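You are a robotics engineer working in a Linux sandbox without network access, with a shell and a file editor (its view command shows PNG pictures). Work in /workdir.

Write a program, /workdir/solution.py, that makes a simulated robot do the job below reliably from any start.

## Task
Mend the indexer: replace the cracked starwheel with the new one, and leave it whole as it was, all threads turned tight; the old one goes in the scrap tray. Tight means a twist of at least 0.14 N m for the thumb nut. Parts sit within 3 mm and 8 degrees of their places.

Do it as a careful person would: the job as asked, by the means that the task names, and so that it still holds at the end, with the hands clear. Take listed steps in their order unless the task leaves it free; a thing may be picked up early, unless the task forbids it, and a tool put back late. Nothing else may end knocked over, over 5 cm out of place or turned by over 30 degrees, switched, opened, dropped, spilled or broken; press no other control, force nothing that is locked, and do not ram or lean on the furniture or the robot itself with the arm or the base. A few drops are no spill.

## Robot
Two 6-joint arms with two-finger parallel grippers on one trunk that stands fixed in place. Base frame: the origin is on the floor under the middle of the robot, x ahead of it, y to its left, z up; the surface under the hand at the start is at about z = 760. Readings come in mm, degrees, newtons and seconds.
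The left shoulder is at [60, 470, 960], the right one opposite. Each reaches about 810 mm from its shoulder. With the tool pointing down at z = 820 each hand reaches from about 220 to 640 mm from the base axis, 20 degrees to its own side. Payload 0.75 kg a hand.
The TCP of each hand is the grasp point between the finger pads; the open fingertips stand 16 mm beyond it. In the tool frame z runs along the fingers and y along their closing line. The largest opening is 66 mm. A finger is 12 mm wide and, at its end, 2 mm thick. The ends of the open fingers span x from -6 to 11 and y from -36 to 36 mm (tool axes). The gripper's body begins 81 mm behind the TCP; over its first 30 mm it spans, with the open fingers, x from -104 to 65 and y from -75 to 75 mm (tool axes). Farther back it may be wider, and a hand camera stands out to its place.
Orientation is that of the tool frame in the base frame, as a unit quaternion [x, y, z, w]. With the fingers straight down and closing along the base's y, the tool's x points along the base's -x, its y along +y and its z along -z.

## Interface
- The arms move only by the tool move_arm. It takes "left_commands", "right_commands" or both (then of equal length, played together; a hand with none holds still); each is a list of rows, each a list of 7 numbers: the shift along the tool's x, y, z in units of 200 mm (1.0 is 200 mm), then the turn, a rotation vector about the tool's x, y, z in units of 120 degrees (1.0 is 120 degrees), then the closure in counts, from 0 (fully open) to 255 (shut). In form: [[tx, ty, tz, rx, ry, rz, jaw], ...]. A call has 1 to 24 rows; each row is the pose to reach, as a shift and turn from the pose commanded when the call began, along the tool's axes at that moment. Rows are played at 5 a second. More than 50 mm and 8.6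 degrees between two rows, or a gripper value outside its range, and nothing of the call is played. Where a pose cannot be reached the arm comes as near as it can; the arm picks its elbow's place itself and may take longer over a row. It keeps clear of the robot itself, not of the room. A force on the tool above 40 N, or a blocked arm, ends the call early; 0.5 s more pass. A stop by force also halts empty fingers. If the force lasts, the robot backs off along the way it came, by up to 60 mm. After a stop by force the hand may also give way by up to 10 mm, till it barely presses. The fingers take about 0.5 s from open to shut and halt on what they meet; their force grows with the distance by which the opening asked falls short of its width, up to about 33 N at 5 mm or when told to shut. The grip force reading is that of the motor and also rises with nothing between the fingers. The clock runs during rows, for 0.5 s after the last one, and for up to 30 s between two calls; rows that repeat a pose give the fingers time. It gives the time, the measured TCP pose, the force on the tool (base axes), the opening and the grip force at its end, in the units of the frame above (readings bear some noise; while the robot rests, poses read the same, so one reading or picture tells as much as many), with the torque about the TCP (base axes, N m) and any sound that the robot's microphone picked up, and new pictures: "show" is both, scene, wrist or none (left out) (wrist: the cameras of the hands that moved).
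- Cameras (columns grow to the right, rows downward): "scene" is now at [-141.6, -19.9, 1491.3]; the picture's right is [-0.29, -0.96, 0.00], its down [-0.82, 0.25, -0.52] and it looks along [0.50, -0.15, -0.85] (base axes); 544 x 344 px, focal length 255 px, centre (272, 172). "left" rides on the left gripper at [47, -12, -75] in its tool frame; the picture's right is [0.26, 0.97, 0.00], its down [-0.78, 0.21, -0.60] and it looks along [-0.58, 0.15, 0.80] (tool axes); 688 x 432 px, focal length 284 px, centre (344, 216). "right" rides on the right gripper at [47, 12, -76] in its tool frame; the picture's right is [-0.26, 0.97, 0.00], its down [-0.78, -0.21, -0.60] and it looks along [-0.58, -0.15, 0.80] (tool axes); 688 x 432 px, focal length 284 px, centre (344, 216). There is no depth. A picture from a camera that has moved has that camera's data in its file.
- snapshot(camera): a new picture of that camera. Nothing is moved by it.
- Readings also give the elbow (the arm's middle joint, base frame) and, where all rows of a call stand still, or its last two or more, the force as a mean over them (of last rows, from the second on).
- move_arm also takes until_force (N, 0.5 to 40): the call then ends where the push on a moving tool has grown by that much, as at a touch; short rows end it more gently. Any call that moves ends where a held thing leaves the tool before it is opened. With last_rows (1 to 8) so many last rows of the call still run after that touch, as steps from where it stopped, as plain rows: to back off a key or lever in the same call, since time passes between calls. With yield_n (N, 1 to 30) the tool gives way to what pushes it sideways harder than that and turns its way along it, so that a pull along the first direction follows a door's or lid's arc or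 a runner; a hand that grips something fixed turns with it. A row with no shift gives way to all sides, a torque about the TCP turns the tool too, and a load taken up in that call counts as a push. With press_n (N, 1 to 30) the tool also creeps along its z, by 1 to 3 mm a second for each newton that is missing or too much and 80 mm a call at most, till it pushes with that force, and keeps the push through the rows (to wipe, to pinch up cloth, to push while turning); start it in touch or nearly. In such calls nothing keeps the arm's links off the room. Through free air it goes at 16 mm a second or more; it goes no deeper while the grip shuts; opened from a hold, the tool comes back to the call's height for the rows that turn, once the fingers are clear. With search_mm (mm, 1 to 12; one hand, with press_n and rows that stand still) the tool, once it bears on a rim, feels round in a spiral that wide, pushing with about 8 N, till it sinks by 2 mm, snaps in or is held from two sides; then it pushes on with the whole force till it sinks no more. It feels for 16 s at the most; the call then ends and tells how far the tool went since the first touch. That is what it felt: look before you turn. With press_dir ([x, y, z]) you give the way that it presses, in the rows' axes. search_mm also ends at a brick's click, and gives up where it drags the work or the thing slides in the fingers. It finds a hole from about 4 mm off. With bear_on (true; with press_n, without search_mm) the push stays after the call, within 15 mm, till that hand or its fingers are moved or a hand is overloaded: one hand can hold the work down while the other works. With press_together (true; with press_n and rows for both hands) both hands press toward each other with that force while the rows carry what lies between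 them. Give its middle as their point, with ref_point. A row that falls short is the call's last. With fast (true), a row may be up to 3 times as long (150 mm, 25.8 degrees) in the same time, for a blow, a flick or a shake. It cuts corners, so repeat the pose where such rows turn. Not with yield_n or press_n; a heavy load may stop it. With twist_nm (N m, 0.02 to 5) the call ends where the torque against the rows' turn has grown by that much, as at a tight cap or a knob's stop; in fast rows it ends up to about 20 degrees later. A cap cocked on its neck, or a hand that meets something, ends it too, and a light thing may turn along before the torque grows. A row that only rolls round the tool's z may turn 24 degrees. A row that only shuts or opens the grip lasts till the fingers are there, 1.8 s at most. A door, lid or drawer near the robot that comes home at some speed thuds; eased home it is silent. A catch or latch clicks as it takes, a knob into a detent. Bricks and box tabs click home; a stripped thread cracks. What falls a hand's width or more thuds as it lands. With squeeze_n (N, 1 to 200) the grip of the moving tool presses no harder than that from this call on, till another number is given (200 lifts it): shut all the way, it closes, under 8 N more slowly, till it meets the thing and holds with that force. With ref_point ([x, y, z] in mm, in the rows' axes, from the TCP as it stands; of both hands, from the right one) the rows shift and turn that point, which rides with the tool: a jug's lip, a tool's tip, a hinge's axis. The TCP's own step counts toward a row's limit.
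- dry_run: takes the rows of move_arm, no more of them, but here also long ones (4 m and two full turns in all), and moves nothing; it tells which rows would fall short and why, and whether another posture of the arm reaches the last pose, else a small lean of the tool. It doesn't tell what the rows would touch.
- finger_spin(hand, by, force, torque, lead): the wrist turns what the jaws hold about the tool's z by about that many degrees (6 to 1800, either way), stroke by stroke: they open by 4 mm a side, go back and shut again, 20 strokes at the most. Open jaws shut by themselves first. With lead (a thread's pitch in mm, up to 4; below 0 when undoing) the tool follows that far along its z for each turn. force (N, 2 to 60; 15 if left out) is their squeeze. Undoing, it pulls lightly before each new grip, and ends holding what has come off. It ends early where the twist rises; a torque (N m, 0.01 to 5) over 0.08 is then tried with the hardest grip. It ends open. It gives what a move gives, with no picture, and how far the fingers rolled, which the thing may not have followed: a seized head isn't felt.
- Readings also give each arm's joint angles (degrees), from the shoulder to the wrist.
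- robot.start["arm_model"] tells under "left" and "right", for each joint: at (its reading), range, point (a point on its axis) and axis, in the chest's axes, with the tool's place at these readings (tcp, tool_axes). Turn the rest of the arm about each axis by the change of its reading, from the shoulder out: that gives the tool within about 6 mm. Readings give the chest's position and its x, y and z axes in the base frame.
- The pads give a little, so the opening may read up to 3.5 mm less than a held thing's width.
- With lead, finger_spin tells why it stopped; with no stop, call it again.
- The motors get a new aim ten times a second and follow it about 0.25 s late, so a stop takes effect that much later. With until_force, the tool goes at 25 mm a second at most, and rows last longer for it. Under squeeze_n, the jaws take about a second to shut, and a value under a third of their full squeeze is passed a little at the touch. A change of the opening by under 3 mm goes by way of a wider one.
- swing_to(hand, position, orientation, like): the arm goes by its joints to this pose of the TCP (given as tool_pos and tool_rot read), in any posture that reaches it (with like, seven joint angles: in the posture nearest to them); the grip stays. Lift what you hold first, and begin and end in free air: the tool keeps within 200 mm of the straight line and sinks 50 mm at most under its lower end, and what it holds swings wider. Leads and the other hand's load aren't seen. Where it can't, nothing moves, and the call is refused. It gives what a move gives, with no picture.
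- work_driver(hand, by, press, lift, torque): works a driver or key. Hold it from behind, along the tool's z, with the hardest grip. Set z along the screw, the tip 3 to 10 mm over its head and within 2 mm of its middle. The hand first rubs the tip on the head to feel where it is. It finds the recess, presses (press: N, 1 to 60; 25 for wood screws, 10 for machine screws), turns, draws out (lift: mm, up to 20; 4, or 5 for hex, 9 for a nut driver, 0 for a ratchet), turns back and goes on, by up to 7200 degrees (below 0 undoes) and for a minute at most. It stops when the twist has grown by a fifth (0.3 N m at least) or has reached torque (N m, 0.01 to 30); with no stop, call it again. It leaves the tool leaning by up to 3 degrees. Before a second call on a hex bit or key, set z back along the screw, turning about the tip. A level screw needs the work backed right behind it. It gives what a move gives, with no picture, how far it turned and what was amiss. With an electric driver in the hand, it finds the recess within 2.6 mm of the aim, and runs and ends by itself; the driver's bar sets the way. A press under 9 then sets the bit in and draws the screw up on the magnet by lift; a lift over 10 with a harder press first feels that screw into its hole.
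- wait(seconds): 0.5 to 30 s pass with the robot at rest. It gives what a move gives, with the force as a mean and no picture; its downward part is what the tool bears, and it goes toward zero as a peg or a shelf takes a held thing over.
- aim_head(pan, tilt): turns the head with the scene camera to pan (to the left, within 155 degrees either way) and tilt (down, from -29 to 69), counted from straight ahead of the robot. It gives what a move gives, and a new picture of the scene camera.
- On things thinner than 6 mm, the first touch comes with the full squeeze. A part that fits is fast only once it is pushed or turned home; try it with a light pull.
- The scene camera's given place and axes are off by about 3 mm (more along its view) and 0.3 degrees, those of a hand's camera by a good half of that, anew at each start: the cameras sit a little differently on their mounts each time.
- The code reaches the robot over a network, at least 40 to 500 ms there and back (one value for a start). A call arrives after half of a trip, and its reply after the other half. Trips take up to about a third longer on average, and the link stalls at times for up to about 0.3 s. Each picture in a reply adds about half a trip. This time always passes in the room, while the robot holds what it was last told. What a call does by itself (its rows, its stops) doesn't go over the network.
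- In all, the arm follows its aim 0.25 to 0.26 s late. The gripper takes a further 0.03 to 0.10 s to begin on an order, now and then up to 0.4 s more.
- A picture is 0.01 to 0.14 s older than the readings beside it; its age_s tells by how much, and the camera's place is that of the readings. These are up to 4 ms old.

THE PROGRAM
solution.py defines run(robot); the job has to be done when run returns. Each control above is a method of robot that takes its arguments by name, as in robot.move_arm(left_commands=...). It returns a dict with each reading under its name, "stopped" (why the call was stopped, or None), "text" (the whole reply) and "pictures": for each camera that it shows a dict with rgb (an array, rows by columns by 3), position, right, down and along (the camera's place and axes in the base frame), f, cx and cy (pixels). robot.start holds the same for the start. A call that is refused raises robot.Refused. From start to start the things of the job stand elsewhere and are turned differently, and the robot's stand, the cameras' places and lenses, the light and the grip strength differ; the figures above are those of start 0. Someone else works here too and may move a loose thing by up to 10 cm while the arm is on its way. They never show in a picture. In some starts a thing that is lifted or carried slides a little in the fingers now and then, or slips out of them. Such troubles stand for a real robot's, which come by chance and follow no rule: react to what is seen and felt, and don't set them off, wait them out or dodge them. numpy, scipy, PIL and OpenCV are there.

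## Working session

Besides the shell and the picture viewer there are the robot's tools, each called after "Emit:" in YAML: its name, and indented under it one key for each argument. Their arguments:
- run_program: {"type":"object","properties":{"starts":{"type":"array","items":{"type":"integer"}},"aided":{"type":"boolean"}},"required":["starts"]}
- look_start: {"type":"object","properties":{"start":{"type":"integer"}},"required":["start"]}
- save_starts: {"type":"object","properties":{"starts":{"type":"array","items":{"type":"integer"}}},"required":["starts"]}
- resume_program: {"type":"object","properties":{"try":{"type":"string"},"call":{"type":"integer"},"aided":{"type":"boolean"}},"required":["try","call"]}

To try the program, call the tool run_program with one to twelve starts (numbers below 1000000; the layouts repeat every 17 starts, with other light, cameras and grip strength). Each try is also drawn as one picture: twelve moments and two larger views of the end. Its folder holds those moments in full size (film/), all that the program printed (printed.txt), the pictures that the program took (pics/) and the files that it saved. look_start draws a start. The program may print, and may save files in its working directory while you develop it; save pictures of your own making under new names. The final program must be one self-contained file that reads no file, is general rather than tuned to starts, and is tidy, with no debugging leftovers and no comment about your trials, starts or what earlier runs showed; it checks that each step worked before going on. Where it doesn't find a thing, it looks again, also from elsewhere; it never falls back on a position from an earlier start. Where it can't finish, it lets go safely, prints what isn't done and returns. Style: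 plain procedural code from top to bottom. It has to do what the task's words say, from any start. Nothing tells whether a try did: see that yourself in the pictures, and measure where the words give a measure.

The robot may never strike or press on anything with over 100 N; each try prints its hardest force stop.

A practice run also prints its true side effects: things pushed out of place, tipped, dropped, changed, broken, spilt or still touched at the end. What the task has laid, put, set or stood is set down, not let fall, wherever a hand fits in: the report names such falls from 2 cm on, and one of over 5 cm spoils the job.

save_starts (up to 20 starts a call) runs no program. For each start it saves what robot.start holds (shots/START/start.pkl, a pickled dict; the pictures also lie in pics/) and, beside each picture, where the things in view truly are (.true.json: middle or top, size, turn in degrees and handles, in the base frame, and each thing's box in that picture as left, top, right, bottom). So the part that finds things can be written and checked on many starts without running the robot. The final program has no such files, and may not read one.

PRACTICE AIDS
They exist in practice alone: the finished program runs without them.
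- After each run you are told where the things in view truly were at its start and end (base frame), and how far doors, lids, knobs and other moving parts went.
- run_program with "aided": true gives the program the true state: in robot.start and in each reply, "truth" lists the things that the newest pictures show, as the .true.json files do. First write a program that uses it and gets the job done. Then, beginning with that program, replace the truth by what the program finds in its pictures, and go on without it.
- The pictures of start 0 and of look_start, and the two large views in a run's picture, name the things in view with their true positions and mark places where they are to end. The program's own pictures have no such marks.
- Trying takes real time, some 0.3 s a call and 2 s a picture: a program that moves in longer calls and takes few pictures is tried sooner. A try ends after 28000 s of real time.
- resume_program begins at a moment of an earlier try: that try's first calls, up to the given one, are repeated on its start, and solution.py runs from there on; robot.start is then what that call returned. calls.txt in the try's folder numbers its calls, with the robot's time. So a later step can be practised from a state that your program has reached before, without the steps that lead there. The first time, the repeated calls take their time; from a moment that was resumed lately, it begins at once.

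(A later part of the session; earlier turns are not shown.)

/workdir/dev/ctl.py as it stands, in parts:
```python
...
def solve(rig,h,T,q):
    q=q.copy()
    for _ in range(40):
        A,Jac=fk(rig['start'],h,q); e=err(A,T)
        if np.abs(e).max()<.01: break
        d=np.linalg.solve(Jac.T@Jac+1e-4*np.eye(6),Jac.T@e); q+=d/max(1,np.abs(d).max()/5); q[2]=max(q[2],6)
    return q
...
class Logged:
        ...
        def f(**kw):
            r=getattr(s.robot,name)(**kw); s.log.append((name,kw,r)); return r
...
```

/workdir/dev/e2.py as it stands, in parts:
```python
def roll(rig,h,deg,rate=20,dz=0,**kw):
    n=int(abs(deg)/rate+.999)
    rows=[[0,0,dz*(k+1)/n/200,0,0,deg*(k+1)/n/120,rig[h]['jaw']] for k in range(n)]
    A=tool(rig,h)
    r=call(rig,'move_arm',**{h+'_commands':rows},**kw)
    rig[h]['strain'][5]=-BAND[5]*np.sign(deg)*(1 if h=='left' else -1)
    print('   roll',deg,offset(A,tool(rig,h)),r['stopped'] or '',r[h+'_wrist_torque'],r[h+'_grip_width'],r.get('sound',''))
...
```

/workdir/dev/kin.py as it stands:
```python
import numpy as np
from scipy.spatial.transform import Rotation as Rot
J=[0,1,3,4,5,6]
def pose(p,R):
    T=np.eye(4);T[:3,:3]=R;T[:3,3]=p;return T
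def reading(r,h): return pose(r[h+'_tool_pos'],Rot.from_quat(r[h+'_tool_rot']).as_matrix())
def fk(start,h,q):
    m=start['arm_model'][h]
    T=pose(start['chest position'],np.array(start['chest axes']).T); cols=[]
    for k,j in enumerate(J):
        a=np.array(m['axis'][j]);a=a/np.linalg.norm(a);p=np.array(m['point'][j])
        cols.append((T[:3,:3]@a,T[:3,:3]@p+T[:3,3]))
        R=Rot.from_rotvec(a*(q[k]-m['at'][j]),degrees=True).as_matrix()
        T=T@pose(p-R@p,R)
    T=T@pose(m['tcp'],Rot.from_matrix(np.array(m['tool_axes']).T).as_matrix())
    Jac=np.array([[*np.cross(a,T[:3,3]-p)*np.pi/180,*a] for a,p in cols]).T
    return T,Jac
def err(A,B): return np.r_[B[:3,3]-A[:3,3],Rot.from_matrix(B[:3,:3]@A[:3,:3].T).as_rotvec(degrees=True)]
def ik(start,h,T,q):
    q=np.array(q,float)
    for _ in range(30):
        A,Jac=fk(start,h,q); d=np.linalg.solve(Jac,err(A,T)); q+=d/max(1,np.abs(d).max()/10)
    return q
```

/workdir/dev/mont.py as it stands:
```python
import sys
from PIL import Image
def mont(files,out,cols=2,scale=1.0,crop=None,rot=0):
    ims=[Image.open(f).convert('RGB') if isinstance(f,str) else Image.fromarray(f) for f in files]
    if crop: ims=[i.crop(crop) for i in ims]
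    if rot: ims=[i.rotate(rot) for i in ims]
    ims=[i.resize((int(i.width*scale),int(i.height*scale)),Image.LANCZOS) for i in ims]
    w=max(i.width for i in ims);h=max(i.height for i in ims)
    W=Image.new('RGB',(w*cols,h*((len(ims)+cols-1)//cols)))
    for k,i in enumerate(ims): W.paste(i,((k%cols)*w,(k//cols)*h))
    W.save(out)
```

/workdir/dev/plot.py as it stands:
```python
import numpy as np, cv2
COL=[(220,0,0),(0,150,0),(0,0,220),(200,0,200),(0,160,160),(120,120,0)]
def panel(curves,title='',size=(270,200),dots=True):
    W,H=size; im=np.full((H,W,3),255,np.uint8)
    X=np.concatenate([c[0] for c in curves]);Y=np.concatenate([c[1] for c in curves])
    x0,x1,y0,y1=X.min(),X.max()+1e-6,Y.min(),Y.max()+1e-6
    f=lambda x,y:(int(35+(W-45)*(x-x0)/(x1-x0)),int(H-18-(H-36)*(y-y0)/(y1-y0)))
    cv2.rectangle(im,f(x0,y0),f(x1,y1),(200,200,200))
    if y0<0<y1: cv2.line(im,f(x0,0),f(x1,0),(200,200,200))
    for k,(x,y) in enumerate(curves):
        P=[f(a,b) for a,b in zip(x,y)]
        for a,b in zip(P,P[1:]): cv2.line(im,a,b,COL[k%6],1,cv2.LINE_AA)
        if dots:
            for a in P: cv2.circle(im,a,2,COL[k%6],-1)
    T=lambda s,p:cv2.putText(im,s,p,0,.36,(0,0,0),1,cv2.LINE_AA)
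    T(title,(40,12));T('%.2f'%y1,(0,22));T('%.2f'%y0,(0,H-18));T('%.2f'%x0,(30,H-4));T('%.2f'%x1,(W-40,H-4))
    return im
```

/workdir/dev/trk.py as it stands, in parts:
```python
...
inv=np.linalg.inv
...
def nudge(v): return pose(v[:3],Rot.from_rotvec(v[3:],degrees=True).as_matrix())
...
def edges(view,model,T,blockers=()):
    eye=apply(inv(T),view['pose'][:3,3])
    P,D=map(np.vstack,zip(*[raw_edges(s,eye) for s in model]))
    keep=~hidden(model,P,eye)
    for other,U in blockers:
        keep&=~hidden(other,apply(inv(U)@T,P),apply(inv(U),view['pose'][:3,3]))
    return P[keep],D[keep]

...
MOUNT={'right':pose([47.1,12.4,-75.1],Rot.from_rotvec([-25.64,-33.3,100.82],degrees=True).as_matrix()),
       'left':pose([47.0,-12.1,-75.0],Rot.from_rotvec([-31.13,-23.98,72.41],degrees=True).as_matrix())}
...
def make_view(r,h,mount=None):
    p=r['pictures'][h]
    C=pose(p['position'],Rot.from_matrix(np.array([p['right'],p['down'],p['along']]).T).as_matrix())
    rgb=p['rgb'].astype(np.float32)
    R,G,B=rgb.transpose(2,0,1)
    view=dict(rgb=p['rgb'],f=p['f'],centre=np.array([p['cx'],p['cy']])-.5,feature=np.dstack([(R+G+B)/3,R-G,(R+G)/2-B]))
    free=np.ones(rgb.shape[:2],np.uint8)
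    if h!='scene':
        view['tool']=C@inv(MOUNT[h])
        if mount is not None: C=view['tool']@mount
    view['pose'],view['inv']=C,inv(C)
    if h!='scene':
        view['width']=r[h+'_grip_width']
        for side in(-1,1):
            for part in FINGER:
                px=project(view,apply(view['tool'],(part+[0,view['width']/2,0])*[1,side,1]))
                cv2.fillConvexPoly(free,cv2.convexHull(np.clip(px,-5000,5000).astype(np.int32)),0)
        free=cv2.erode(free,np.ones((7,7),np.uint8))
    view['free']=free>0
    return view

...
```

View /workdir/pics/a.png

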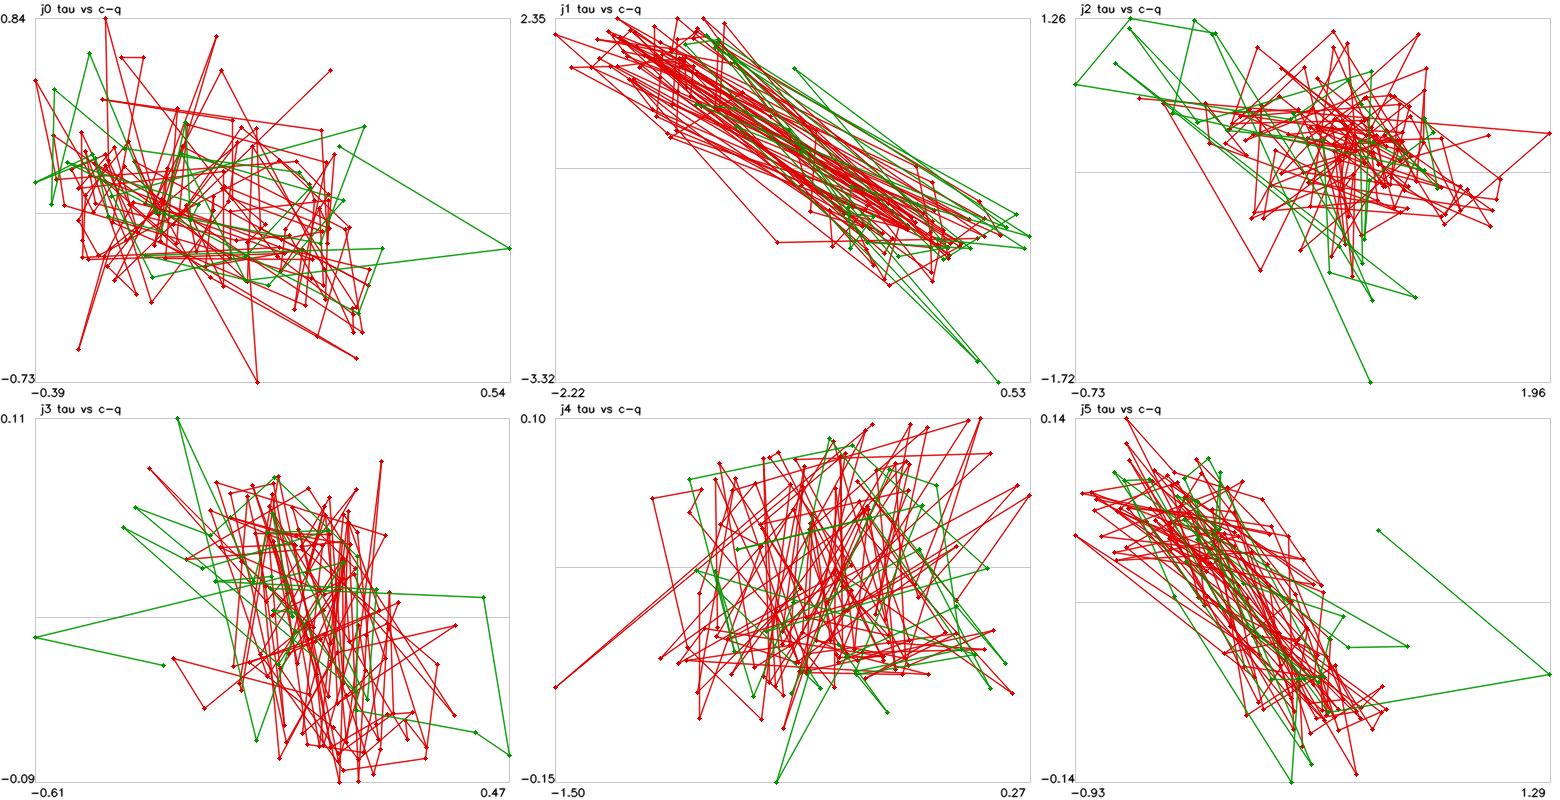

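```bash
cd /workdir/dev; cat > an6.py <<'E'
import pickle,sys
from trk import *
from kin import *
from plot import *
from mont import mont
np.set_printoptions(precision=2,suppress=True,linewidth=200,floatmode='fixed',sign=' ')
def fused(st,r,h):
    q0=np.array(r[h+'_joint angles'])[J]; A,Jac=fk(st,h,q0); w=np.array([1/.15]*3+[1/.05]*3)
    return q0+np.linalg.lstsq(np.vstack([Jac*w[:,None],np.eye(6)/.04]),np.r_[err(A,reading(r,h))*w,np.zeros(6)],rcond=None)[0]
st,L=pickle.load(open('/workdir/runs/007_start0/log.pkl','rb'))
h='left'; C=reading(st,h); out=[]; pq=None
for i,(n,kw,r) in enumerate(L):
    if n=='move_arm' and h+'_commands' in kw:
        C=C@nudge(np.array(kw[h+'_commands'][-1][:6])*[200,200,200,120,120,120])
        q=fused(st,r,h); c=ik(st,h,C,q)
        F=np.array(r[h+'_contact_force']); u=C[:3,3]-[60,470,0]; u[2]=0; u/=np.linalg.norm(u)
        if pq is not None and i<75: print(i,len(kw[h+'_commands']),kw[h+'_commands'][-1][6],'dc',(c-pc)[:5],'dq',(q-pq)[:5],'c-q',(c-q)[:5],'F',np.array([F@u,F@np.cross([0,0,1],u),F[2]]).round(1))
        pq,pc=q,c
E
python3 an6.py
```

```text
3 4 0 dc [ -2.62   9.22 -10.88  -2.10   1.31] dq [ -2.20  10.38 -13.20  -1.88   2.49] c-q [-0.23 -0.93  1.96 -0.19 -1.50] F [-14.70   0.80  -0.80]
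4 2 0 dc [ 0.19 -2.57  2.72 -0.32 -1.24] dq [-0.02 -1.73  3.32 -0.49 -2.12] c-q [-0.03 -1.77  1.37 -0.02 -0.62] F [16.30 -1.30  0.70]
5 2 0 dc [ 0.23  1.35 -0.73  0.14  0.82] dq [ 0.03  0.08 -0.28  0.06  0.93] c-q [ 0.18 -0.50  0.92  0.06 -0.73] F [-13.30   0.60  -1.50]
6 2 0 dc [ 0.02  0.44 -0.58  0.15 -0.06] dq [-0.03  0.36 -0.72  0.02  0.22] c-q [ 0.23 -0.43  1.06  0.19 -1.01] F [-14.10   1.00  -1.60]
7 2 0 dc [ 0.08 -0.07  0.60  0.07 -0.38] dq [ 0.08  0.13 -0.03  0.02 -0.25] c-q [ 0.23 -0.62  1.68  0.25 -1.14] F [-8.30  0.80  0.50]
8 3 108 dc [ 0.00  0.00  0.00  0.00  0.00] dq [-0.00  0.01  0.02  0.12 -0.19] c-q [ 0.23 -0.63  1.66  0.13 -0.96] F [-1.70  0.80  0.80]
10 18 108 dc [-0.12  0.74  4.17 -0.31 -4.25] dq [ 0.03  0.51  4.32 -0.25 -4.21] c-q [ 0.08 -0.40  1.52  0.07 -1.00] F [-3.60  0.40  1.10]
12 3 255 dc [ 0.00  0.00 -0.00  0.00  0.00] dq [ 0.01 -0.08  0.19  0.01 -0.20] c-q [ 0.07 -0.32  1.32  0.06 -0.80] F [ 8.90 -0.20  6.90]
13 15 255 dc [-0.01  0.02 -0.05  0.08  0.01] dq [ 0.15 -0.11  0.11  0.17 -0.17] c-q [-0.09 -0.19  1.17 -0.03 -0.63] F [-0.50 -0.10  3.30]
14 2 255 dc [ 0.07 -1.74 -1.20  0.00  1.17] dq [ 0.05  0.20 -0.42 -0.07  0.46] c-q [-0.06 -2.13  0.39  0.04  0.07] F [  1.00   0.70 -14.30]
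15 2 255 dc [-0.26 -0.18  0.83  0.15 -0.51] dq [ 0.00 -0.10  0.23 -0.00 -0.27] c-q [-0.32 -2.21  1.00  0.20 -0.17] F [18.80  0.30 -4.50]
16 2 108 dc [ 0.00 -0.00  0.00 -0.00 -0.00] dq [-0.10 -0.48  0.00  0.32  0.29] c-q [-0.22 -1.73  0.99 -0.12 -0.46] F [ 9.40 -1.30 -1.30]
17 6 108 dc [ 0.01 -0.02  0.05 -0.08 -0.01] dq [-0.03 -0.12  0.08 -0.25 -0.01] c-q [-0.18 -1.63  0.96  0.05 -0.45] F [ 9.40 -1.30 -1.60]
18 3 108 dc [-0.32  2.25 -0.81  0.47 -0.16] dq [-0.26  0.57 -0.13  0.36 -0.23] c-q [-0.24  0.05  0.28  0.16 -0.38] F [-11.90   0.30   0.40]
19 2 108 dc [ 0.40  0.24 -0.24  0.02  0.19] dq [ 0.02  0.30 -0.19  0.01  0.14] c-q [ 0.14 -0.01  0.24  0.18 -0.33] F [-11.10   0.80   0.50]
20 2 108 dc [ 0.07 -1.62  0.75  0.01 -0.39] dq [ 0.05  0.00 -0.28 -0.01  0.39] c-q [ 0.16 -1.63  1.26  0.20 -1.11] F [-5.60 -0.00 -2.20]
21 2 108 dc [ 0.00 -0.01  0.13  0.01 -0.39] dq [ 0.01 -0.03  0.19 -0.00 -0.88] c-q [ 0.15 -1.61  1.20  0.21 -0.61] F [10.30 -0.30 -1.00]
22 2 108 dc [-0.13 -0.04  0.11  0.03  0.39] dq [ 0.01 -0.05  0.22  0.16  0.19] c-q [ 0.01 -1.60  1.10  0.08 -0.41] F [ 8.40 -0.70 -1.90]
23 2 108 dc [-0.14  0.38 -0.44 -0.09  0.22] dq [-0.01 -0.02  0.01  0.04 -0.08] c-q [-0.12 -1.20  0.65 -0.05 -0.11] F [ 2.60  0.10 -1.60]
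24 3 255 dc [ 0.00  0.00 -0.00  0.00  0.00] dq [-0.00 -0.00 -0.03 -0.14  0.16] c-q [-0.11 -1.20  0.68  0.09 -0.27] F [-4.80 -1.00  0.00]
25 6 255 dc [-0.01  0.02 -0.05  0.08  0.01] dq [-0.01  0.02 -0.08  0.11  0.13] c-q [-0.11 -1.19  0.72  0.05 -0.39] F [ 1.70  0.40 -0.40]
26 2 255 dc [ 0.12 -0.70 -0.83  0.01  1.10] dq [-0.00  0.29 -0.61  0.03  0.57] c-q [ 0.00 -2.18  0.49  0.03  0.14] F [-12.30   0.20 -10.90]
27 2 255 dc [ 0.03 -0.13  0.74 -0.05 -0.43] dq [ 0.03 -0.11  0.23 -0.10 -0.24] c-q [ 0.01 -2.20  1.00  0.08 -0.05] F [13.60 -0.50 -1.40]
28 2 108 dc [ 0.00  0.00  0.00 -0.00  0.00] dq [-0.00  0.02 -0.22 -0.01  0.97] c-q [ 0.01 -2.22  1.22  0.09 -1.01] F [-0.60 -0.50 -3.70]
29 6 108 dc [ 0.01 -0.02  0.05 -0.08 -0.01] dq [ 0.03 -0.68  0.32 -0.08 -0.40] c-q [-0.01 -1.57  0.95  0.09 -0.63] F [-1.10 -0.10 -1.10]
30 3 108 dc [-0.17  2.00  0.13  0.01 -0.83] dq [-0.02  0.77 -0.00  0.00 -0.89] c-q [-0.16 -0.34  1.08  0.11 -0.57] F [ 0.60  0.70  0.90]
31 2 108 dc [-0.09 -1.67  0.15  0.04  0.12] dq [-0.00 -0.00 -0.02 -0.05  0.27] c-q [-0.25 -2.01  1.25  0.19 -0.72] F [ 7.30 -0.60 -1.70]
32 2 108 dc [-0.07 -0.22  0.15  0.13 -0.20] dq [-0.00 -0.45  0.15  0.04 -0.27] c-q [-0.32 -1.78  1.25  0.28 -0.65] F [ 5.60 -0.40 -2.90]
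33 2 108 dc [-0.02  1.48 -0.50  0.03  0.15] dq [-0.07  0.02 -0.06  0.08  0.18] c-q [-0.28 -0.31  0.80  0.23 -0.68] F [-10.90   0.20   0.70]
34 2 108 dc [ 0.03  0.27 -0.05  0.04 -0.04] dq [-0.03  0.23 -0.06  0.04 -0.07] c-q [-0.21 -0.27  0.82  0.24 -0.65] F [-11.90  -0.20   0.20]
35 3 255 dc [-0.00  0.00 -0.00  0.00  0.00] dq [-0.00  0.07 -0.13  0.10  0.18] c-q [-0.21 -0.34  0.94  0.13 -0.83] F [-13.40  -0.90   0.40]
36 6 255 dc [-0.01  0.02 -0.05  0.08  0.01] dq [-0.07  0.17 -0.39  0.20  0.38] c-q [-0.15 -0.49  1.29  0.01 -1.20] F [-12.70  -0.70   0.40]
37 2 255 dc [ 0.11 -1.76 -0.74 -0.01  1.08] dq [-0.03 -0.00  0.01  0.10  0.03] c-q [-0.01 -2.25  0.53 -0.10 -0.15] F [ 1.70 -0.40 -9.80]
38 2 255 dc [ 0.09  0.00  0.01 -0.11 -0.13] dq [ 0.01 -0.03  0.07 -0.04 -0.03] c-q [ 0.07 -2.21  0.47 -0.17 -0.24] F [14.30  0.30 -7.80]
39 2 108 dc [ 0.00 -0.00  0.00  0.00  0.00] dq [ 0.05 -0.73 -0.01 -0.10 -0.07] c-q [ 0.03 -1.48  0.48 -0.08 -0.17] F [ 7.50  0.40 -1.80]
40 6 108 dc [ 0.01 -0.02  0.05 -0.08 -0.01] dq [ 0.00 -0.02 -0.33 -0.18  0.12] c-q [ 0.04 -1.48  0.86  0.02 -0.30] F [ 8.50 -0.60 -1.40]
41 4 108 dc [ 0.22  1.91  1.41 -0.21 -0.69] dq [ 0.02  0.31  1.43 -0.04 -0.82] c-q [ 0.24  0.12  0.84 -0.14 -0.18] F [ 2.90  0.70  2.50]
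42 2 108 dc [ 0.10  0.19 -0.90 -0.10  0.22] dq [ 0.08  0.60 -0.83 -0.04  0.74] c-q [ 0.27 -0.29  0.78 -0.20 -0.70] F [-13.40   0.50   1.30]
43 2 108 dc [ 0.02 -1.55  0.63 -0.12 -0.76] dq [ 0.20 -0.05  0.06 -0.50 -0.74] c-q [ 0.09 -1.79  1.35  0.19 -0.72] F [10.90  0.10 -0.90]
44 2 108 dc [-0.43 -0.36  0.31  0.37  0.22] dq [-0.04 -0.49  0.59  0.50  0.17] c-q [-0.30 -1.66  1.06  0.06 -0.68] F [ 2.70  0.30 -1.20]
45 2 108 dc [-0.13  1.53 -0.61 -0.10  0.15] dq [-0.14  0.01  0.01 -0.01 -0.18] c-q [-0.29 -0.14  0.44 -0.02 -0.35] F [-5.30 -0.00  0.70]
47 3 255 dc [ 0.00  0.00 -0.00  0.00  0.00] dq [-0.09  0.06 -0.10  0.11  0.02] c-q [-0.20 -0.20  0.54 -0.13 -0.37] F [-10.70  -0.80   0.70]
48 6 255 dc [-0.01  0.02 -0.05  0.08  0.01] dq [ 0.03  0.23 -0.50  0.18  0.36] c-q [-0.24 -0.40  1.00 -0.23 -0.72] F [ 3.30 -0.50  4.20]
49 2 255 dc [ 0.14 -1.73 -0.79 -0.01  1.08] dq [ 0.03 -0.00 -0.01 -0.07  0.10] c-q [-0.12 -2.13  0.22 -0.17  0.26] F [ -3.90  -0.40 -14.40]
50 2 255 dc [-0.07 -0.06  0.58  0.08 -0.28] dq [ 0.01 -0.10  0.21 -0.04 -0.18] c-q [-0.19 -2.09  0.59 -0.05  0.16] F [19.00 -0.10 -5.40]
51 2 108 dc [-0.00  0.00 -0.00 -0.00  0.00] dq [ 0.02 -0.70 -0.01 -0.17  0.20] c-q [-0.21 -1.39  0.59  0.12 -0.04] F [11.60 -0.70 -2.00]
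52 6 108 dc [ 0.01 -0.02  0.05 -0.08 -0.01] dq [-0.04  0.00 -0.20 -0.01  0.29] c-q [-0.15 -1.42  0.84  0.05 -0.34] F [ 8.40 -0.20 -2.20]
53 3 108 dc [ 0.15  1.90  0.52 -0.13 -0.66] dq [ 0.03  0.21  0.82 -0.10 -1.00] c-q [-0.03  0.26  0.55  0.01 -0.00] F [ 1.20 -1.30  2.00]
54 3 255 dc [-0.00 -0.00  0.00  0.00 -0.00] dq [-0.02  0.21 -0.08 -0.03  0.24] c-q [-0.01  0.05  0.63  0.04 -0.24] F [-10.70   0.70  -0.20]
55 6 255 dc [-0.01  0.02 -0.05  0.08  0.01] dq [ 0.19  0.08 -0.24  0.19  0.06] c-q [-0.21 -0.01  0.82 -0.07 -0.29] F [-9.40 -0.40  2.00]
56 2 255 dc [ 0.11 -1.70 -1.28 -0.00  1.20] dq [ 0.00  0.56 -1.12  0.01  1.02] c-q [-0.10 -2.28  0.66 -0.08 -0.10] F [-13.20   0.20 -16.80]
57 2 255 dc [-0.06 -0.64  1.45  0.02 -1.26] dq [ 0.01 -0.47  0.92 -0.06 -0.83] c-q [-0.18 -2.45  1.19  0.00 -0.53] F [18.30 -0.40 -4.60]
58 2 108 dc [ 0.00  0.00  0.00  0.00 -0.00] dq [-0.02 -0.59  0.02  0.01  0.02] c-q [-0.15 -1.86  1.17 -0.01 -0.55] F [ 8.90  0.10 -1.40]
59 6 108 dc [ 0.01 -0.02  0.05 -0.08 -0.01] dq [-0.01 -0.42  0.48 -0.02  0.09] c-q [-0.13 -1.47  0.74 -0.07 -0.65] F [-3.20 -0.30 -3.50]
60 3 108 dc [-0.33  2.41 -0.94 -0.11 -0.17] dq [-0.32  0.96 -0.41 -0.21 -0.48] c-q [-0.14 -0.03  0.21  0.03 -0.34] F [-10.10   0.40  -0.30]
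61 2 108 dc [ 0.60 -1.53  0.54  0.24  0.28] dq [ 0.22 -0.02 -0.36  0.22  0.78] c-q [ 0.24 -1.54  1.11  0.05 -0.84] F [-0.40  1.10 -1.80]
62 2 108 dc [-0.26 -0.02  0.33 -0.13 -0.49] dq [ 0.03 -0.05  0.39 -0.22 -0.97] c-q [-0.05 -1.51  1.06  0.13 -0.36] F [14.60  0.30 -1.40]
63 2 108 dc [-0.18 -0.09  0.20  0.19  0.30] dq [-0.03 -0.26  0.83  0.18  0.12] c-q [-0.20 -1.34  0.43  0.14 -0.18] F [ 5.40 -0.10 -2.80]
64 2 108 dc [-0.07  1.45 -0.70  0.05  0.20] dq [-0.03  0.06 -0.42  0.11  0.39] c-q [-0.25  0.05  0.14  0.08 -0.37] F [-13.50  -0.20   0.50]
65 2 108 dc [-0.05  0.24 -0.46 -0.11 -0.07] dq [-0.04  0.33 -0.62  0.03  0.14] c-q [-0.25 -0.04  0.31 -0.06 -0.58] F [-14.60  -1.20  -1.70]
66 3 255 dc [-0.00  0.00  0.00 -0.00 -0.00] dq [-0.00  0.03 -0.05 -0.00 -0.05] c-q [-0.25 -0.07  0.36 -0.05 -0.53] F [-10.30   0.50   1.70]
67 6 255 dc [-0.01  0.02 -0.05  0.08  0.01] dq [-0.03  0.04 -0.13  0.18  0.10] c-q [-0.23 -0.09  0.45 -0.15 -0.62] F [-13.40  -1.40   0.80]
68 2 255 dc [ 0.14 -1.65 -0.92  0.00  1.16] dq [ 0.03  0.24 -0.49 -0.06  0.50] c-q [-0.12 -1.98  0.01 -0.09  0.04] F [-14.30  -0.50 -16.10]
69 2 255 dc [-0.03 -0.27  0.97  0.01 -0.63] dq [ 0.01 -0.03  0.06 -0.04 -0.04] c-q [-0.16 -2.21  0.92 -0.05 -0.54] F [ 6.30 -0.50 -9.20]
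70 2 108 dc [ 0.00  0.00 -0.00 -0.00  0.00] dq [-0.01 -0.39  0.00  0.09  0.00] c-q [-0.15 -1.82  0.92 -0.14 -0.55] F [ 9.50 -0.10 -2.00]
71 6 108 dc [ 0.01 -0.02  0.05 -0.08 -0.01] dq [-0.04 -0.34  0.23 -0.07 -0.14] c-q [-0.10 -1.51  0.74 -0.14 -0.42] F [ 2.50 -0.50 -1.70]
72 3 108 dc [ 0.33  1.78  0.58 -0.41 -0.63] dq [ 0.02 -0.08  1.00 -0.48 -1.33] c-q [ 0.22  0.35  0.32 -0.07  0.27] F [ 3.30  0.10  2.30]
73 2 108 dc [ 0.13  0.48 -0.98  0.32  0.91] dq [ 0.10  0.60 -0.42  0.24  1.18] c-q [ 0.25  0.23 -0.23  0.01 -0.00] F [-10.60   1.00  -0.60]
74 2 108 dc [-0.38 -1.52  0.27  0.07 -0.47] dq [ 0.01  0.12 -0.69 -0.06 -0.10] c-q [-0.14 -1.41  0.73  0.14 -0.37] F [ 9.70 -0.20 -2.30]
```

```bash
mkdir -p /workdir/src; cd /workdir/src
cat > p1.py <<'E'
"""Replaces the cracked starwheel of a Geneva indexer.

Lengths are in mm and angles in degrees. Poses are upright 4 x 4 matrices: a part's pose lies in the middle of its
underside, the indexer's on the table under its post, a hand's at the TCP. The arms' readings are off by some
millimetres, but steadily so nearby. Each thing is therefore measured from close up, by the hand that works on it.
"""
import cv2
import numpy as np
from numpy.linalg import inv, norm
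from scipy.spatial.transform import Rotation


# ---------------------------------------------------------------- poses

def pose(position, rotation):
    T = np.eye(4)
    T[:3, :3], T[:3, 3] = rotation, position
    return T


def shift(x=0., y=0., z=0.):
    return pose([x, y, z], np.eye(3))


def nudge(v):
    """The pose of a shift and a rotation vector."""
    return pose(v[:3], Rotation.from_rotvec(v[3:], degrees=True).as_matrix())


def turn(angle):
    return nudge([0, 0, 0, 0, 0, angle])


def offset(A, B):
    """The shift and rotation vector from A to B, in A's axes."""
    D = inv(A) @ B
    return np.r_[D[:3, 3], Rotation.from_matrix(D[:3, :3]).as_rotvec(degrees=True)]


def difference(A, B):
    """The shift and rotation vector from A to B, in the base's axes."""
    return (offset(A, B).reshape(2, 3) @ A[:3, :3].T).ravel()


def apply(T, points):
    return np.asarray(points) @ T[:3, :3].T + T[:3, 3]


def yaw(T):
    return np.degrees(np.arctan2(T[1, 0], T[0, 0]))


# ---------------------------------------------------------------- the things, as sets of upright prisms

def arc(x, y, radius, start=0, end=360):
    a = np.radians(np.linspace(start, end, int(abs(end - start) / 4) + 2))
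    return np.c_[x + radius * np.cos(a), y + radius * np.sin(a)]


def rectangle(x0, x1, y0, y1):
    return np.array([[x0, y0], [x1, y0], [x1, y1], [x0, y1]], float)


def corner_angle(a, b, opposite):
    return np.degrees(np.arccos((a * a + b * b - opposite * opposite) / (2 * a * b)))


def prism(outline, bottom, top, gap=1.5, hollow=False):
    """A prism over a counter-clockwise outline, sampled every gap. Hollow ones (bores, labels) hide nothing."""
    ring = np.vstack([outline, outline[:1]])
    ring = ring[np.r_[True, norm(np.diff(ring, axis=0), axis=1) > 1e-6]]
    steps = np.diff(ring, axis=0)
    tangents = steps / norm(steps, axis=1, keepdims=True)
    along = np.r_[0, np.cumsum(norm(steps, axis=1))]
    s = np.arange(gap / 2, along[-1], gap)
    k = np.searchsorted(along, s) - 1
    origin = outline.min(0) - 1
    inside = np.zeros(((outline.max(0) + 1 - origin) * 4).astype(int)[::-1] + 1, np.uint8)
    cv2.fillPoly(inside, [np.round((outline - origin) * 64).astype(np.int32)], 1, shift=4)
    return dict(corners=ring[:-1], sides=tangents, points=ring[k] + tangents[k] * (s - along[k])[:, None],
                tangents=tangents[k], bottom=bottom, top=top, hollow=hollow, origin=origin,
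                inside=cv2.erode(inside, np.ones((5, 5), np.uint8)) > 0)


def star_outline(tip=39.6, slot=3.5, root=14.9, hollow=28.55, centres=56):
    span = corner_angle(centres, hollow, tip)
    mouth = np.sqrt(tip ** 2 - slot ** 2)
    notch = np.array([[mouth, -slot], [root, -slot], [root, slot], [mouth, slot]]) @ turn(45)[:2, :2].T
    quarter = np.vstack([arc(centres, 0, hollow, 180 + span, 180 - span), notch])
    return np.vstack([quarter @ turn(a)[:2, :2].T for a in (0, 90, 180, 270)])


def driver_outline(radius=27.9, relief=40.3, centres=56):
    a, b = corner_angle(centres, radius, relief), corner_angle(centres, relief, radius)
    return np.vstack([arc(0, -centres, radius, a - 90, 270 - a), arc(0, -2 * centres, relief, 90 + b, 90 - b)])


TABLE_Z = 760
PLATE = (-67.9, 55.6, -126.7, 62.7)
STUD_TOP = 75.5
FRAME = [prism(rectangle(*PLATE), 0, 18.6, 2.5),
         prism(rectangle(-65.6, -54.4, -43.6, 45.3), 0, 18.8, 2.5, hollow=True),
         prism(driver_outline(), 29.4, 38.8),
         prism(arc(18.9, -56, 5.8), 38.8, 61.4),
         prism(arc(0, 0, 9.7), 18.6, 31),
         prism(arc(0, 0, 3.9), 31, 63.5),
         prism(arc(0, 0, 2.9), 63.5, STUD_TOP)]
WHEEL = [prism(star_outline(), 0, 7.8), prism(arc(0, 0, 11.8), 7.8, 20), prism(arc(0, 0, 4.2), 0, 20, hollow=True)]
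COLLAR = [prism(arc(0, 0, 14.9), 0, 12), prism(arc(0, 0, 4.5), 0, 12, hollow=True)]
NUT = [prism(arc(0, 0, 12.0), 3.5, 14), prism(arc(0, 0, 3.0), 0, 14, hollow=True)]

# seat: height on the post; grip: TCP over the underside; width: opening when held
PARTS = {
    'thumb nut': dict(model=NUT, colour='yellow', radius=12.5, seat=64, grip=20, width=23.5),
    'collar': dict(model=COLLAR, colour='blue', radius=15, seat=51, grip=19, width=29),
    'old wheel': dict(model=WHEEL, colour='yellow', radius=40, seat=31, grip=27, width=23),
    'new wheel': dict(model=WHEEL, colour='yellow', radius=40, seat=31, grip=27, width=23),
}


def raised(model, height):
    return [dict(s, bottom=s['bottom'] + height, top=s['top'] + height) for s in model]


def assembly(names):
    """The indexer with these parts on its post."""
    return FRAME + [s for name in names for s in raised(PARTS[name]['model'], PARTS[name]['seat'])]


E
cat > p2.py <<'E'
# ---------------------------------------------------------------- pictures

FLIP = pose([0, 0, 0], np.diag([-1., 1, -1]))       # between a hand's upright axes and its tool's axes
RAY_STEPS = np.array([1, 2, 3, 4.5, 6, 8, 10, 12, 15, 18, 21, 24, 28, 32, 36, 41, 46, 52, 58])

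# One finger in the tool's axes, y counted from its pad: two convex hulls, and three edges that the camera sees.
FINGER_HULLS = [
    np.array([[9, 0, 17.5], [9, 2, 17.5], [-2, 0, 17.5], [-2, 2, 17.5], [-19, 7, -58], [-19, 30, -58], [21, 5, -37],
              [15, 27, -40], [-19, 0, -30]]),
    np.array([[x, y, z] for y in (6, 32)
              for x, z in ((20, -37), (25, -41), (27, -47), (26, -53), (20, -58), (-19, -66), (-19, -58))])]
FINGER_EDGES = [([7.5, .1, 16.6], [1, 0, 16.4], 8), ([8.34, 4.51, 14], [14.23, 15.7, -14], 20),
                ([-2.57, .3, 14], [-18.23, 4.56, -30], 24)]


def camera_pose(picture):
    axes = np.array([picture['right'], picture['down'], picture['along']]).T
    return pose(picture['position'], Rotation.from_matrix(axes).as_matrix())


def make_view(picture, camera):
    red, green, blue = picture['rgb'].astype(np.float32).transpose(2, 0, 1)
    return dict(rgb=picture['rgb'], camera=camera, inverse=inv(camera), f=picture['f'],
                centre=np.array([picture['cx'], picture['cy']]) - .5, free=np.ones(red.shape, bool),
                features=np.dstack([(red + green + blue) / 3, red - green, (red + green) / 2 - blue]))


def project(view, points):
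    q = apply(view['inverse'], points)
    return view['f'] * q[:, :2] / np.maximum(q[:, 2:], 1) + view['centre']


def mask_fingers(view, tool, width):
    free = view['free'].astype(np.uint8)
    for side in (-1, 1):
        for hull in FINGER_HULLS:
            pixels = project(view, apply(tool, (hull + [0, width / 2, 0]) * [1, side, 1]))
            cv2.fillConvexPoly(free, cv2.convexHull(np.clip(pixels, -5000, 5000).astype(np.int32)), 0)
    view['free'] = cv2.erode(free, np.ones((7, 7), np.uint8)) > 0


def in_sight(view, pixels):
    i = np.round(pixels).astype(int)
    ok = (i >= 0).all(1) & (i < view['free'].shape[::-1]).all(1)
    ok[ok] = view['free'][i[ok, 1], i[ok, 0]]
    return ok


def hidden(model, points, eye):
    rays = (eye - points) / norm(eye - points, axis=1, keepdims=True)
    probes = points[:, None] + RAY_STEPS[:, None] * rays[:, None]
    hit = np.zeros(probes.shape[:2], bool)
    for s in model:
        if not s['hollow']:
            near = (probes[..., 2] > s['bottom'] + .1) & (probes[..., 2] < s['top'] - .1)
            i = ((probes[near][:, :2] - s['origin']) * 4 + .5).astype(int).clip(0, np.array(s['inside'].shape[::-1]) - 1)
            hit[near] |= s['inside'][i[:, 1], i[:, 0]]
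    return hit.any(1)


def faces_eye(points, tangents, eye):
    return tangents[:, 1] * (eye[0] - points[:, 0]) > tangents[:, 0] * (eye[1] - points[:, 1])


def prism_edges(s, eye):
    """Points and directions of a prism's rims and silhouette, as seen from above."""
    front = faces_eye(s['points'], s['tangents'], eye) & (not s['hollow'])
    level = np.pad(s['tangents'], ((0, 0), (0, 1)))
    points = [np.insert(s['points'], 2, s['top'], axis=1), np.insert(s['points'][front], 2, s['bottom'], axis=1)]
    directions = [level, level[front]]
    front = faces_eye(s['corners'], s['sides'], eye) & (not s['hollow'])
    heights = np.arange(s['bottom'] + 1, s['top'] - .5, 1.5)
    for corner in s['corners'][front != np.roll(front, 1)]:
        points.append(np.c_[np.tile(corner, (len(heights), 1)), heights])
        directions.append(np.tile([0., 0, 1], (len(heights), 1)))
    return np.vstack(points), np.vstack(directions)


def visible_edges(view, model, T, others=()):
    """The model's edges that neither it nor the others, given as (model, pose), hide."""
    eye = apply(inv(T), view['camera'][:3, 3])
    points, directions = map(np.vstack, zip(*[prism_edges(s, eye) for s in model]))
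    for other, U in [(model, T), *others]:
        keep = ~hidden(other, apply(inv(U) @ T, points), apply(inv(U) @ T, eye))
        points, directions = points[keep], directions[keep]
    return points, directions


def pixels_and_normals(view, T, points, directions):
    pixels = project(view, apply(T, points))
    along = project(view, apply(T, points + .1 * directions)) - pixels
    along /= norm(along, axis=1, keepdims=True) + 1e-9
    return pixels, along[:, ::-1] * [-1, 1]


def nearest_edges(view, pixels, normals, reach):
    """The distance along each normal to the likeliest edge in the picture, and its strength from 0 to 1."""
    d = np.arange(-reach - 1.5, reach + 1.51, .5)
    profile = 0
    for side in (-1.2, 0, 1.2):
        at = pixels[:, None] + d[:, None] * normals[:, None] + side * normals[:, None, ::-1] * [1, -1]
        profile += cv2.remap(view['features'], at.astype(np.float32), None, cv2.INTER_LINEAR,
                             borderMode=cv2.BORDER_REPLICATE) / 3
    slope = norm(profile[:, 4:] - profile[:, :-4], axis=2)
    mid, d = slope[:, 1:-1], d[3:-3]
    strength = np.where((mid >= slope[:, :-2]) & (mid > slope[:, 2:]), mid ** 2 / (mid ** 2 + 20 ** 2), 0)
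    k = np.argmax(strength * mid ** .25 * np.exp(-(d / reach) ** 2), axis=1)
    i = np.arange(len(k))
    a, b, c = slope[i, k], slope[i, k + 1], slope[i, k + 2]
    return d[k] + np.clip(.25 * (a - c) / np.minimum(a - 2 * b + c, -1e-6), -.25, .25), strength[i, k]


def fit_edges(view, T, points, directions, expected, spread, reach):
    """One round of pulling a pose onto the picture's edges. Gives it with the share of edges that agree."""
    pixels, normals = pixels_and_normals(view, T, points, directions)
    ok = in_sight(view, pixels)
    if ok.sum() < 25:
        return T, 0.
    points, pixels, normals = points[ok], pixels[ok], normals[ok]
    miss, strength = nearest_edges(view, pixels, normals, reach)
    jacobian = np.stack([((project(view, apply(T @ nudge(.01 * e), points)) - pixels) * normals).sum(1) * 100
                         for e in np.eye(6)], 1)
    stiffness = np.diag(1 / np.square(spread))
    pull = stiffness @ offset(T, expected)
    step = np.zeros(6)
    for _ in range(6):
        weighted = jacobian.T * .3 * strength / (1 + (4 * (miss - jacobian @ step) / reach) ** 2) ** 2
        step = np.linalg.solve(weighted @ jacobian + stiffness, weighted @ miss + pull)
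    return T @ nudge(step), np.mean((np.abs(miss - jacobian @ step) < 1) & (strength > .25))


def fit(view, model, T, spread, others=()):
    """The model's pose in the picture, within about spread of T, and the quality of the match from 0 to 1."""
    expected, quality = T, 0.
    for reach in (8, 6, 5, 4, 3, 2, 2):
        T, quality = fit_edges(view, T, *visible_edges(view, model, T, others), expected, spread, reach)
    return T, quality


def edge_maps(view):
    """For each of eight directions, how near each pixel is to an edge that faces that way."""
    if 'maps' not in view:
        smooth = cv2.GaussianBlur(view['features'], (0, 0), 1)
        gx, gy = cv2.Sobel(smooth, -1, 1, 0) / 4, cv2.Sobel(smooth, -1, 0, 1) / 4
        xx, yy, xy = (gx * gx).sum(2), (gy * gy).sum(2), (gx * gy).sum(2)
        maps = []
        for a in np.arange(8) * np.pi / 4:
            m = np.clip(((xx - yy) * np.cos(a) + 2 * xy * np.sin(a)) / (xx + yy + 25 ** 2), 0, 1) ** 2
            m = cv2.GaussianBlur(cv2.dilate(m.astype(np.float32), np.ones((3, 3))), (0, 0), 1.3)
            maps.append(np.pad(np.where(view['free'], m, .2), 1, constant_values=.2))
        view['maps'] = np.array(maps)
    return view['maps']


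def match(view, model, guesses, reach, spread, others=()):
    """Slides each guessed pose over the picture by up to reach pixels, then fits the best three."""
    maps = edge_maps(view)
    grid = np.arange(-reach, reach + 1, 2)
    found = []
    for T in guesses:
        points, directions = visible_edges(view, model, T, others)
        if len(points) < 25:
            continue
        few = slice(None, None, len(points) // 300 + 1)
        pixels, normals = pixels_and_normals(view, T, points[few], directions[few])
        k = np.round(np.arctan2(normals[:, 1], normals[:, 0]) * 8 / np.pi).astype(int) % 8
        i = np.round(pixels).astype(int) + 1
        u, v = np.clip(i[:, :1] + grid, 0, maps.shape[2] - 1), np.clip(i[:, 1:] + grid, 0, maps.shape[1] - 1)
        score = maps[k[:, None, None], v[:, :, None], u[:, None, :]].mean(0)
        row, column = np.unravel_index(score.argmax(), score.shape)
        scale = apply(view['inverse'] @ T, points.mean(0))[2] / view['f']
        found.append((score.max(), shift(*view['camera'][:3, :2] @ grid[[column, row]] * scale) @ T))
    found.sort(key=lambda f: -f[0])
    return max((fit(view, model, T, spread, others) for _, T in found[:3]), key=lambda f: f[1], default=(guesses[0], 0.))


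def camera_mount(picture, tool, width):
    """Where a hand's camera really sits on its tool, from the fingers in its picture."""
    view = make_view(picture, camera_pose(picture))
    points, directions = [], []
    for a, b, count in FINGER_EDGES:
        for side in (-1, 1):
            line = (np.linspace(a, b, count) + [0, width / 2, 0]) * [1, side, 1]
            points.append(line)
            directions.append(np.gradient(line, axis=0))
    T = tool
    for reach in (14, 12, 10, 8, 6, 4, 3, 2, 2):
        T, _ = fit_edges(view, T, np.vstack(points), np.vstack(directions), tool, [3, 3, 3, .02, .02, .02], reach)
    return inv(T) @ view['camera']


E
cd /workdir; tail -3 runs/008_start0/calls.txt | cut -c1-200; python3 - <<'E'
import pickle,sys
sys.path.insert(0,'dev')
import trk
exec(open('src/p1.py').read()+open('src/p2.py').read())
np.set_printoptions(precision=2,suppress=True)
for s in (0,1,2,3,4):
    st=pickle.load(open(f'shots/{s}/start.pkl','rb'))
    for h in('left','right'):
        T=trk.reading(st,h); p=st['pictures'][h]
        print(s,h,offset(trk.MOUNT[h],inv(T)@camera_pose(p)),offset(trk.MOUNT[h],camera_mount(p,T,st[h+'_grip_width'])))
st,L=pickle.load(open('runs/008_start0/log.pkl','rb'))
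print([ (k if k!='text' else v) for k,v in [l for l in L if l[0]=='snapshot'][0][2].items()])
last=None
for n,kw,r in L:
    if n=='snapshot': print(offset(trk.reading(last,'left')@trk.MOUNT['left'],camera_pose(r['pictures']['left'])))
    else: last=r
E
```

```text
295 346.0 s move_arm
296 346.1 s snapshot
297 348.0 s move_arm
0 left [-0.39  0.03  0.27 -0.    0.04 -0.01] [ 0.76 -1.97  3.14 -0.    0.04 -0.01]
0 right [ 0.07 -0.03 -0.08  0.06  0.03  0.03] [-0.32  1.35 -0.61  0.05  0.03  0.03]
1 left [ 0.1  -0.54 -0.4   0.06 -0.01 -0.05] [-0.94  2.22 -2.77  0.06 -0.01 -0.05]
1 right [ 0.2   0.1  -0.06 -0.05 -0.09 -0.01] [ 1.7  -0.42 -1.31 -0.05 -0.09 -0.01]
2 left [-0.42  0.41 -0.05  0.08  0.08 -0.04] [ 0.85 -0.58 -1.05  0.08  0.08 -0.04]
2 right [ 0.09 -0.02  0.16 -0.04  0.07 -0.03] [ 0.47 -1.1   0.15 -0.04  0.07 -0.03]
3 left [ 0.24 -0.02 -0.01  0.07 -0.   -0.08] [ 1.49  0.09  0.6   0.07 -0.   -0.08]
3 right [-0.03 -0.02 -0.11 -0.1  -0.11 -0.04] [ 1.41  0.65 -2.02 -0.1  -0.11 -0.04]
4 left [-0.56 -0.61 -0.43 -0.1   0.01  0.04] [-0.56 -1.69 -0.16 -0.1   0.01  0.04]
4 right [ 0.1  -0.1  -0.09 -0.    0.04  0.06] [-0.21 -1.16 -3.08 -0.    0.04  0.05]
['stopped', 'taken', 'taken', 'truth', 'pictures']
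[-0.09  0.48  0.16  0.11  0.08  0.08]
[-0.3   0.27  0.25  0.02  0.09  0.  ]
[-0.03  0.02 -0.07 -0.03  0.04  0.11]
[ 0.01  0.5   0.12  0.1  -0.03  0.01]
[-0.47 -0.09 -0.07  0.04  0.14  0.03]
[ 0.03  0.34 -0.27  0.05 -0.03  0.08]
[-0.1   0.44  0.05  0.1   0.06  0.01]
[-0.3   0.25 -0.02  0.04  0.07  0.02]
[-0.3   0.05  0.17 -0.04  0.05  0.17]
[-0.01  0.05  0.39  0.    0.1   0.09]
[-0.16  0.25  0.19  0.02 -0.03  0.09]
[-0.05  0.   -0.1  -0.05  0.03  0.07]
[-0.4  -0.1  -0.11 -0.06  0.12 -0.  ]
[-0.34  0.07  0.13  0.09  0.1   0.04]
[-0.4  -0.09  0.19 -0.04  0.12  0.04]
[-0.17  0.24  0.24  0.04  0.08  0.04]
[-0.52 -0.12 -0.01 -0.01  0.08  0.02]
[-0.44  0.04 -0.01  0.01  0.1   0.03]
[-0.31  0.44  0.31  0.06  0.09  0.01]
[-0.4   0.4   0.08 -0.   -0.01  0.17]
[-0.4   0.41 -0.1   0.03  0.09  0.13]
[-0.08 -0.21 -0.07  0.06 -0.03  0.1 ]
[-0.03 -0.35  0.15  0.07 -0.02  0.03]
[-0.2  -0.05 -0.07  0.01  0.03 -0.  ]
[-0.27  0.32 -0.17 -0.01  0.03  0.08]
[ 0.06 -0.24  0.35 -0.01  0.03 -0.01]
```

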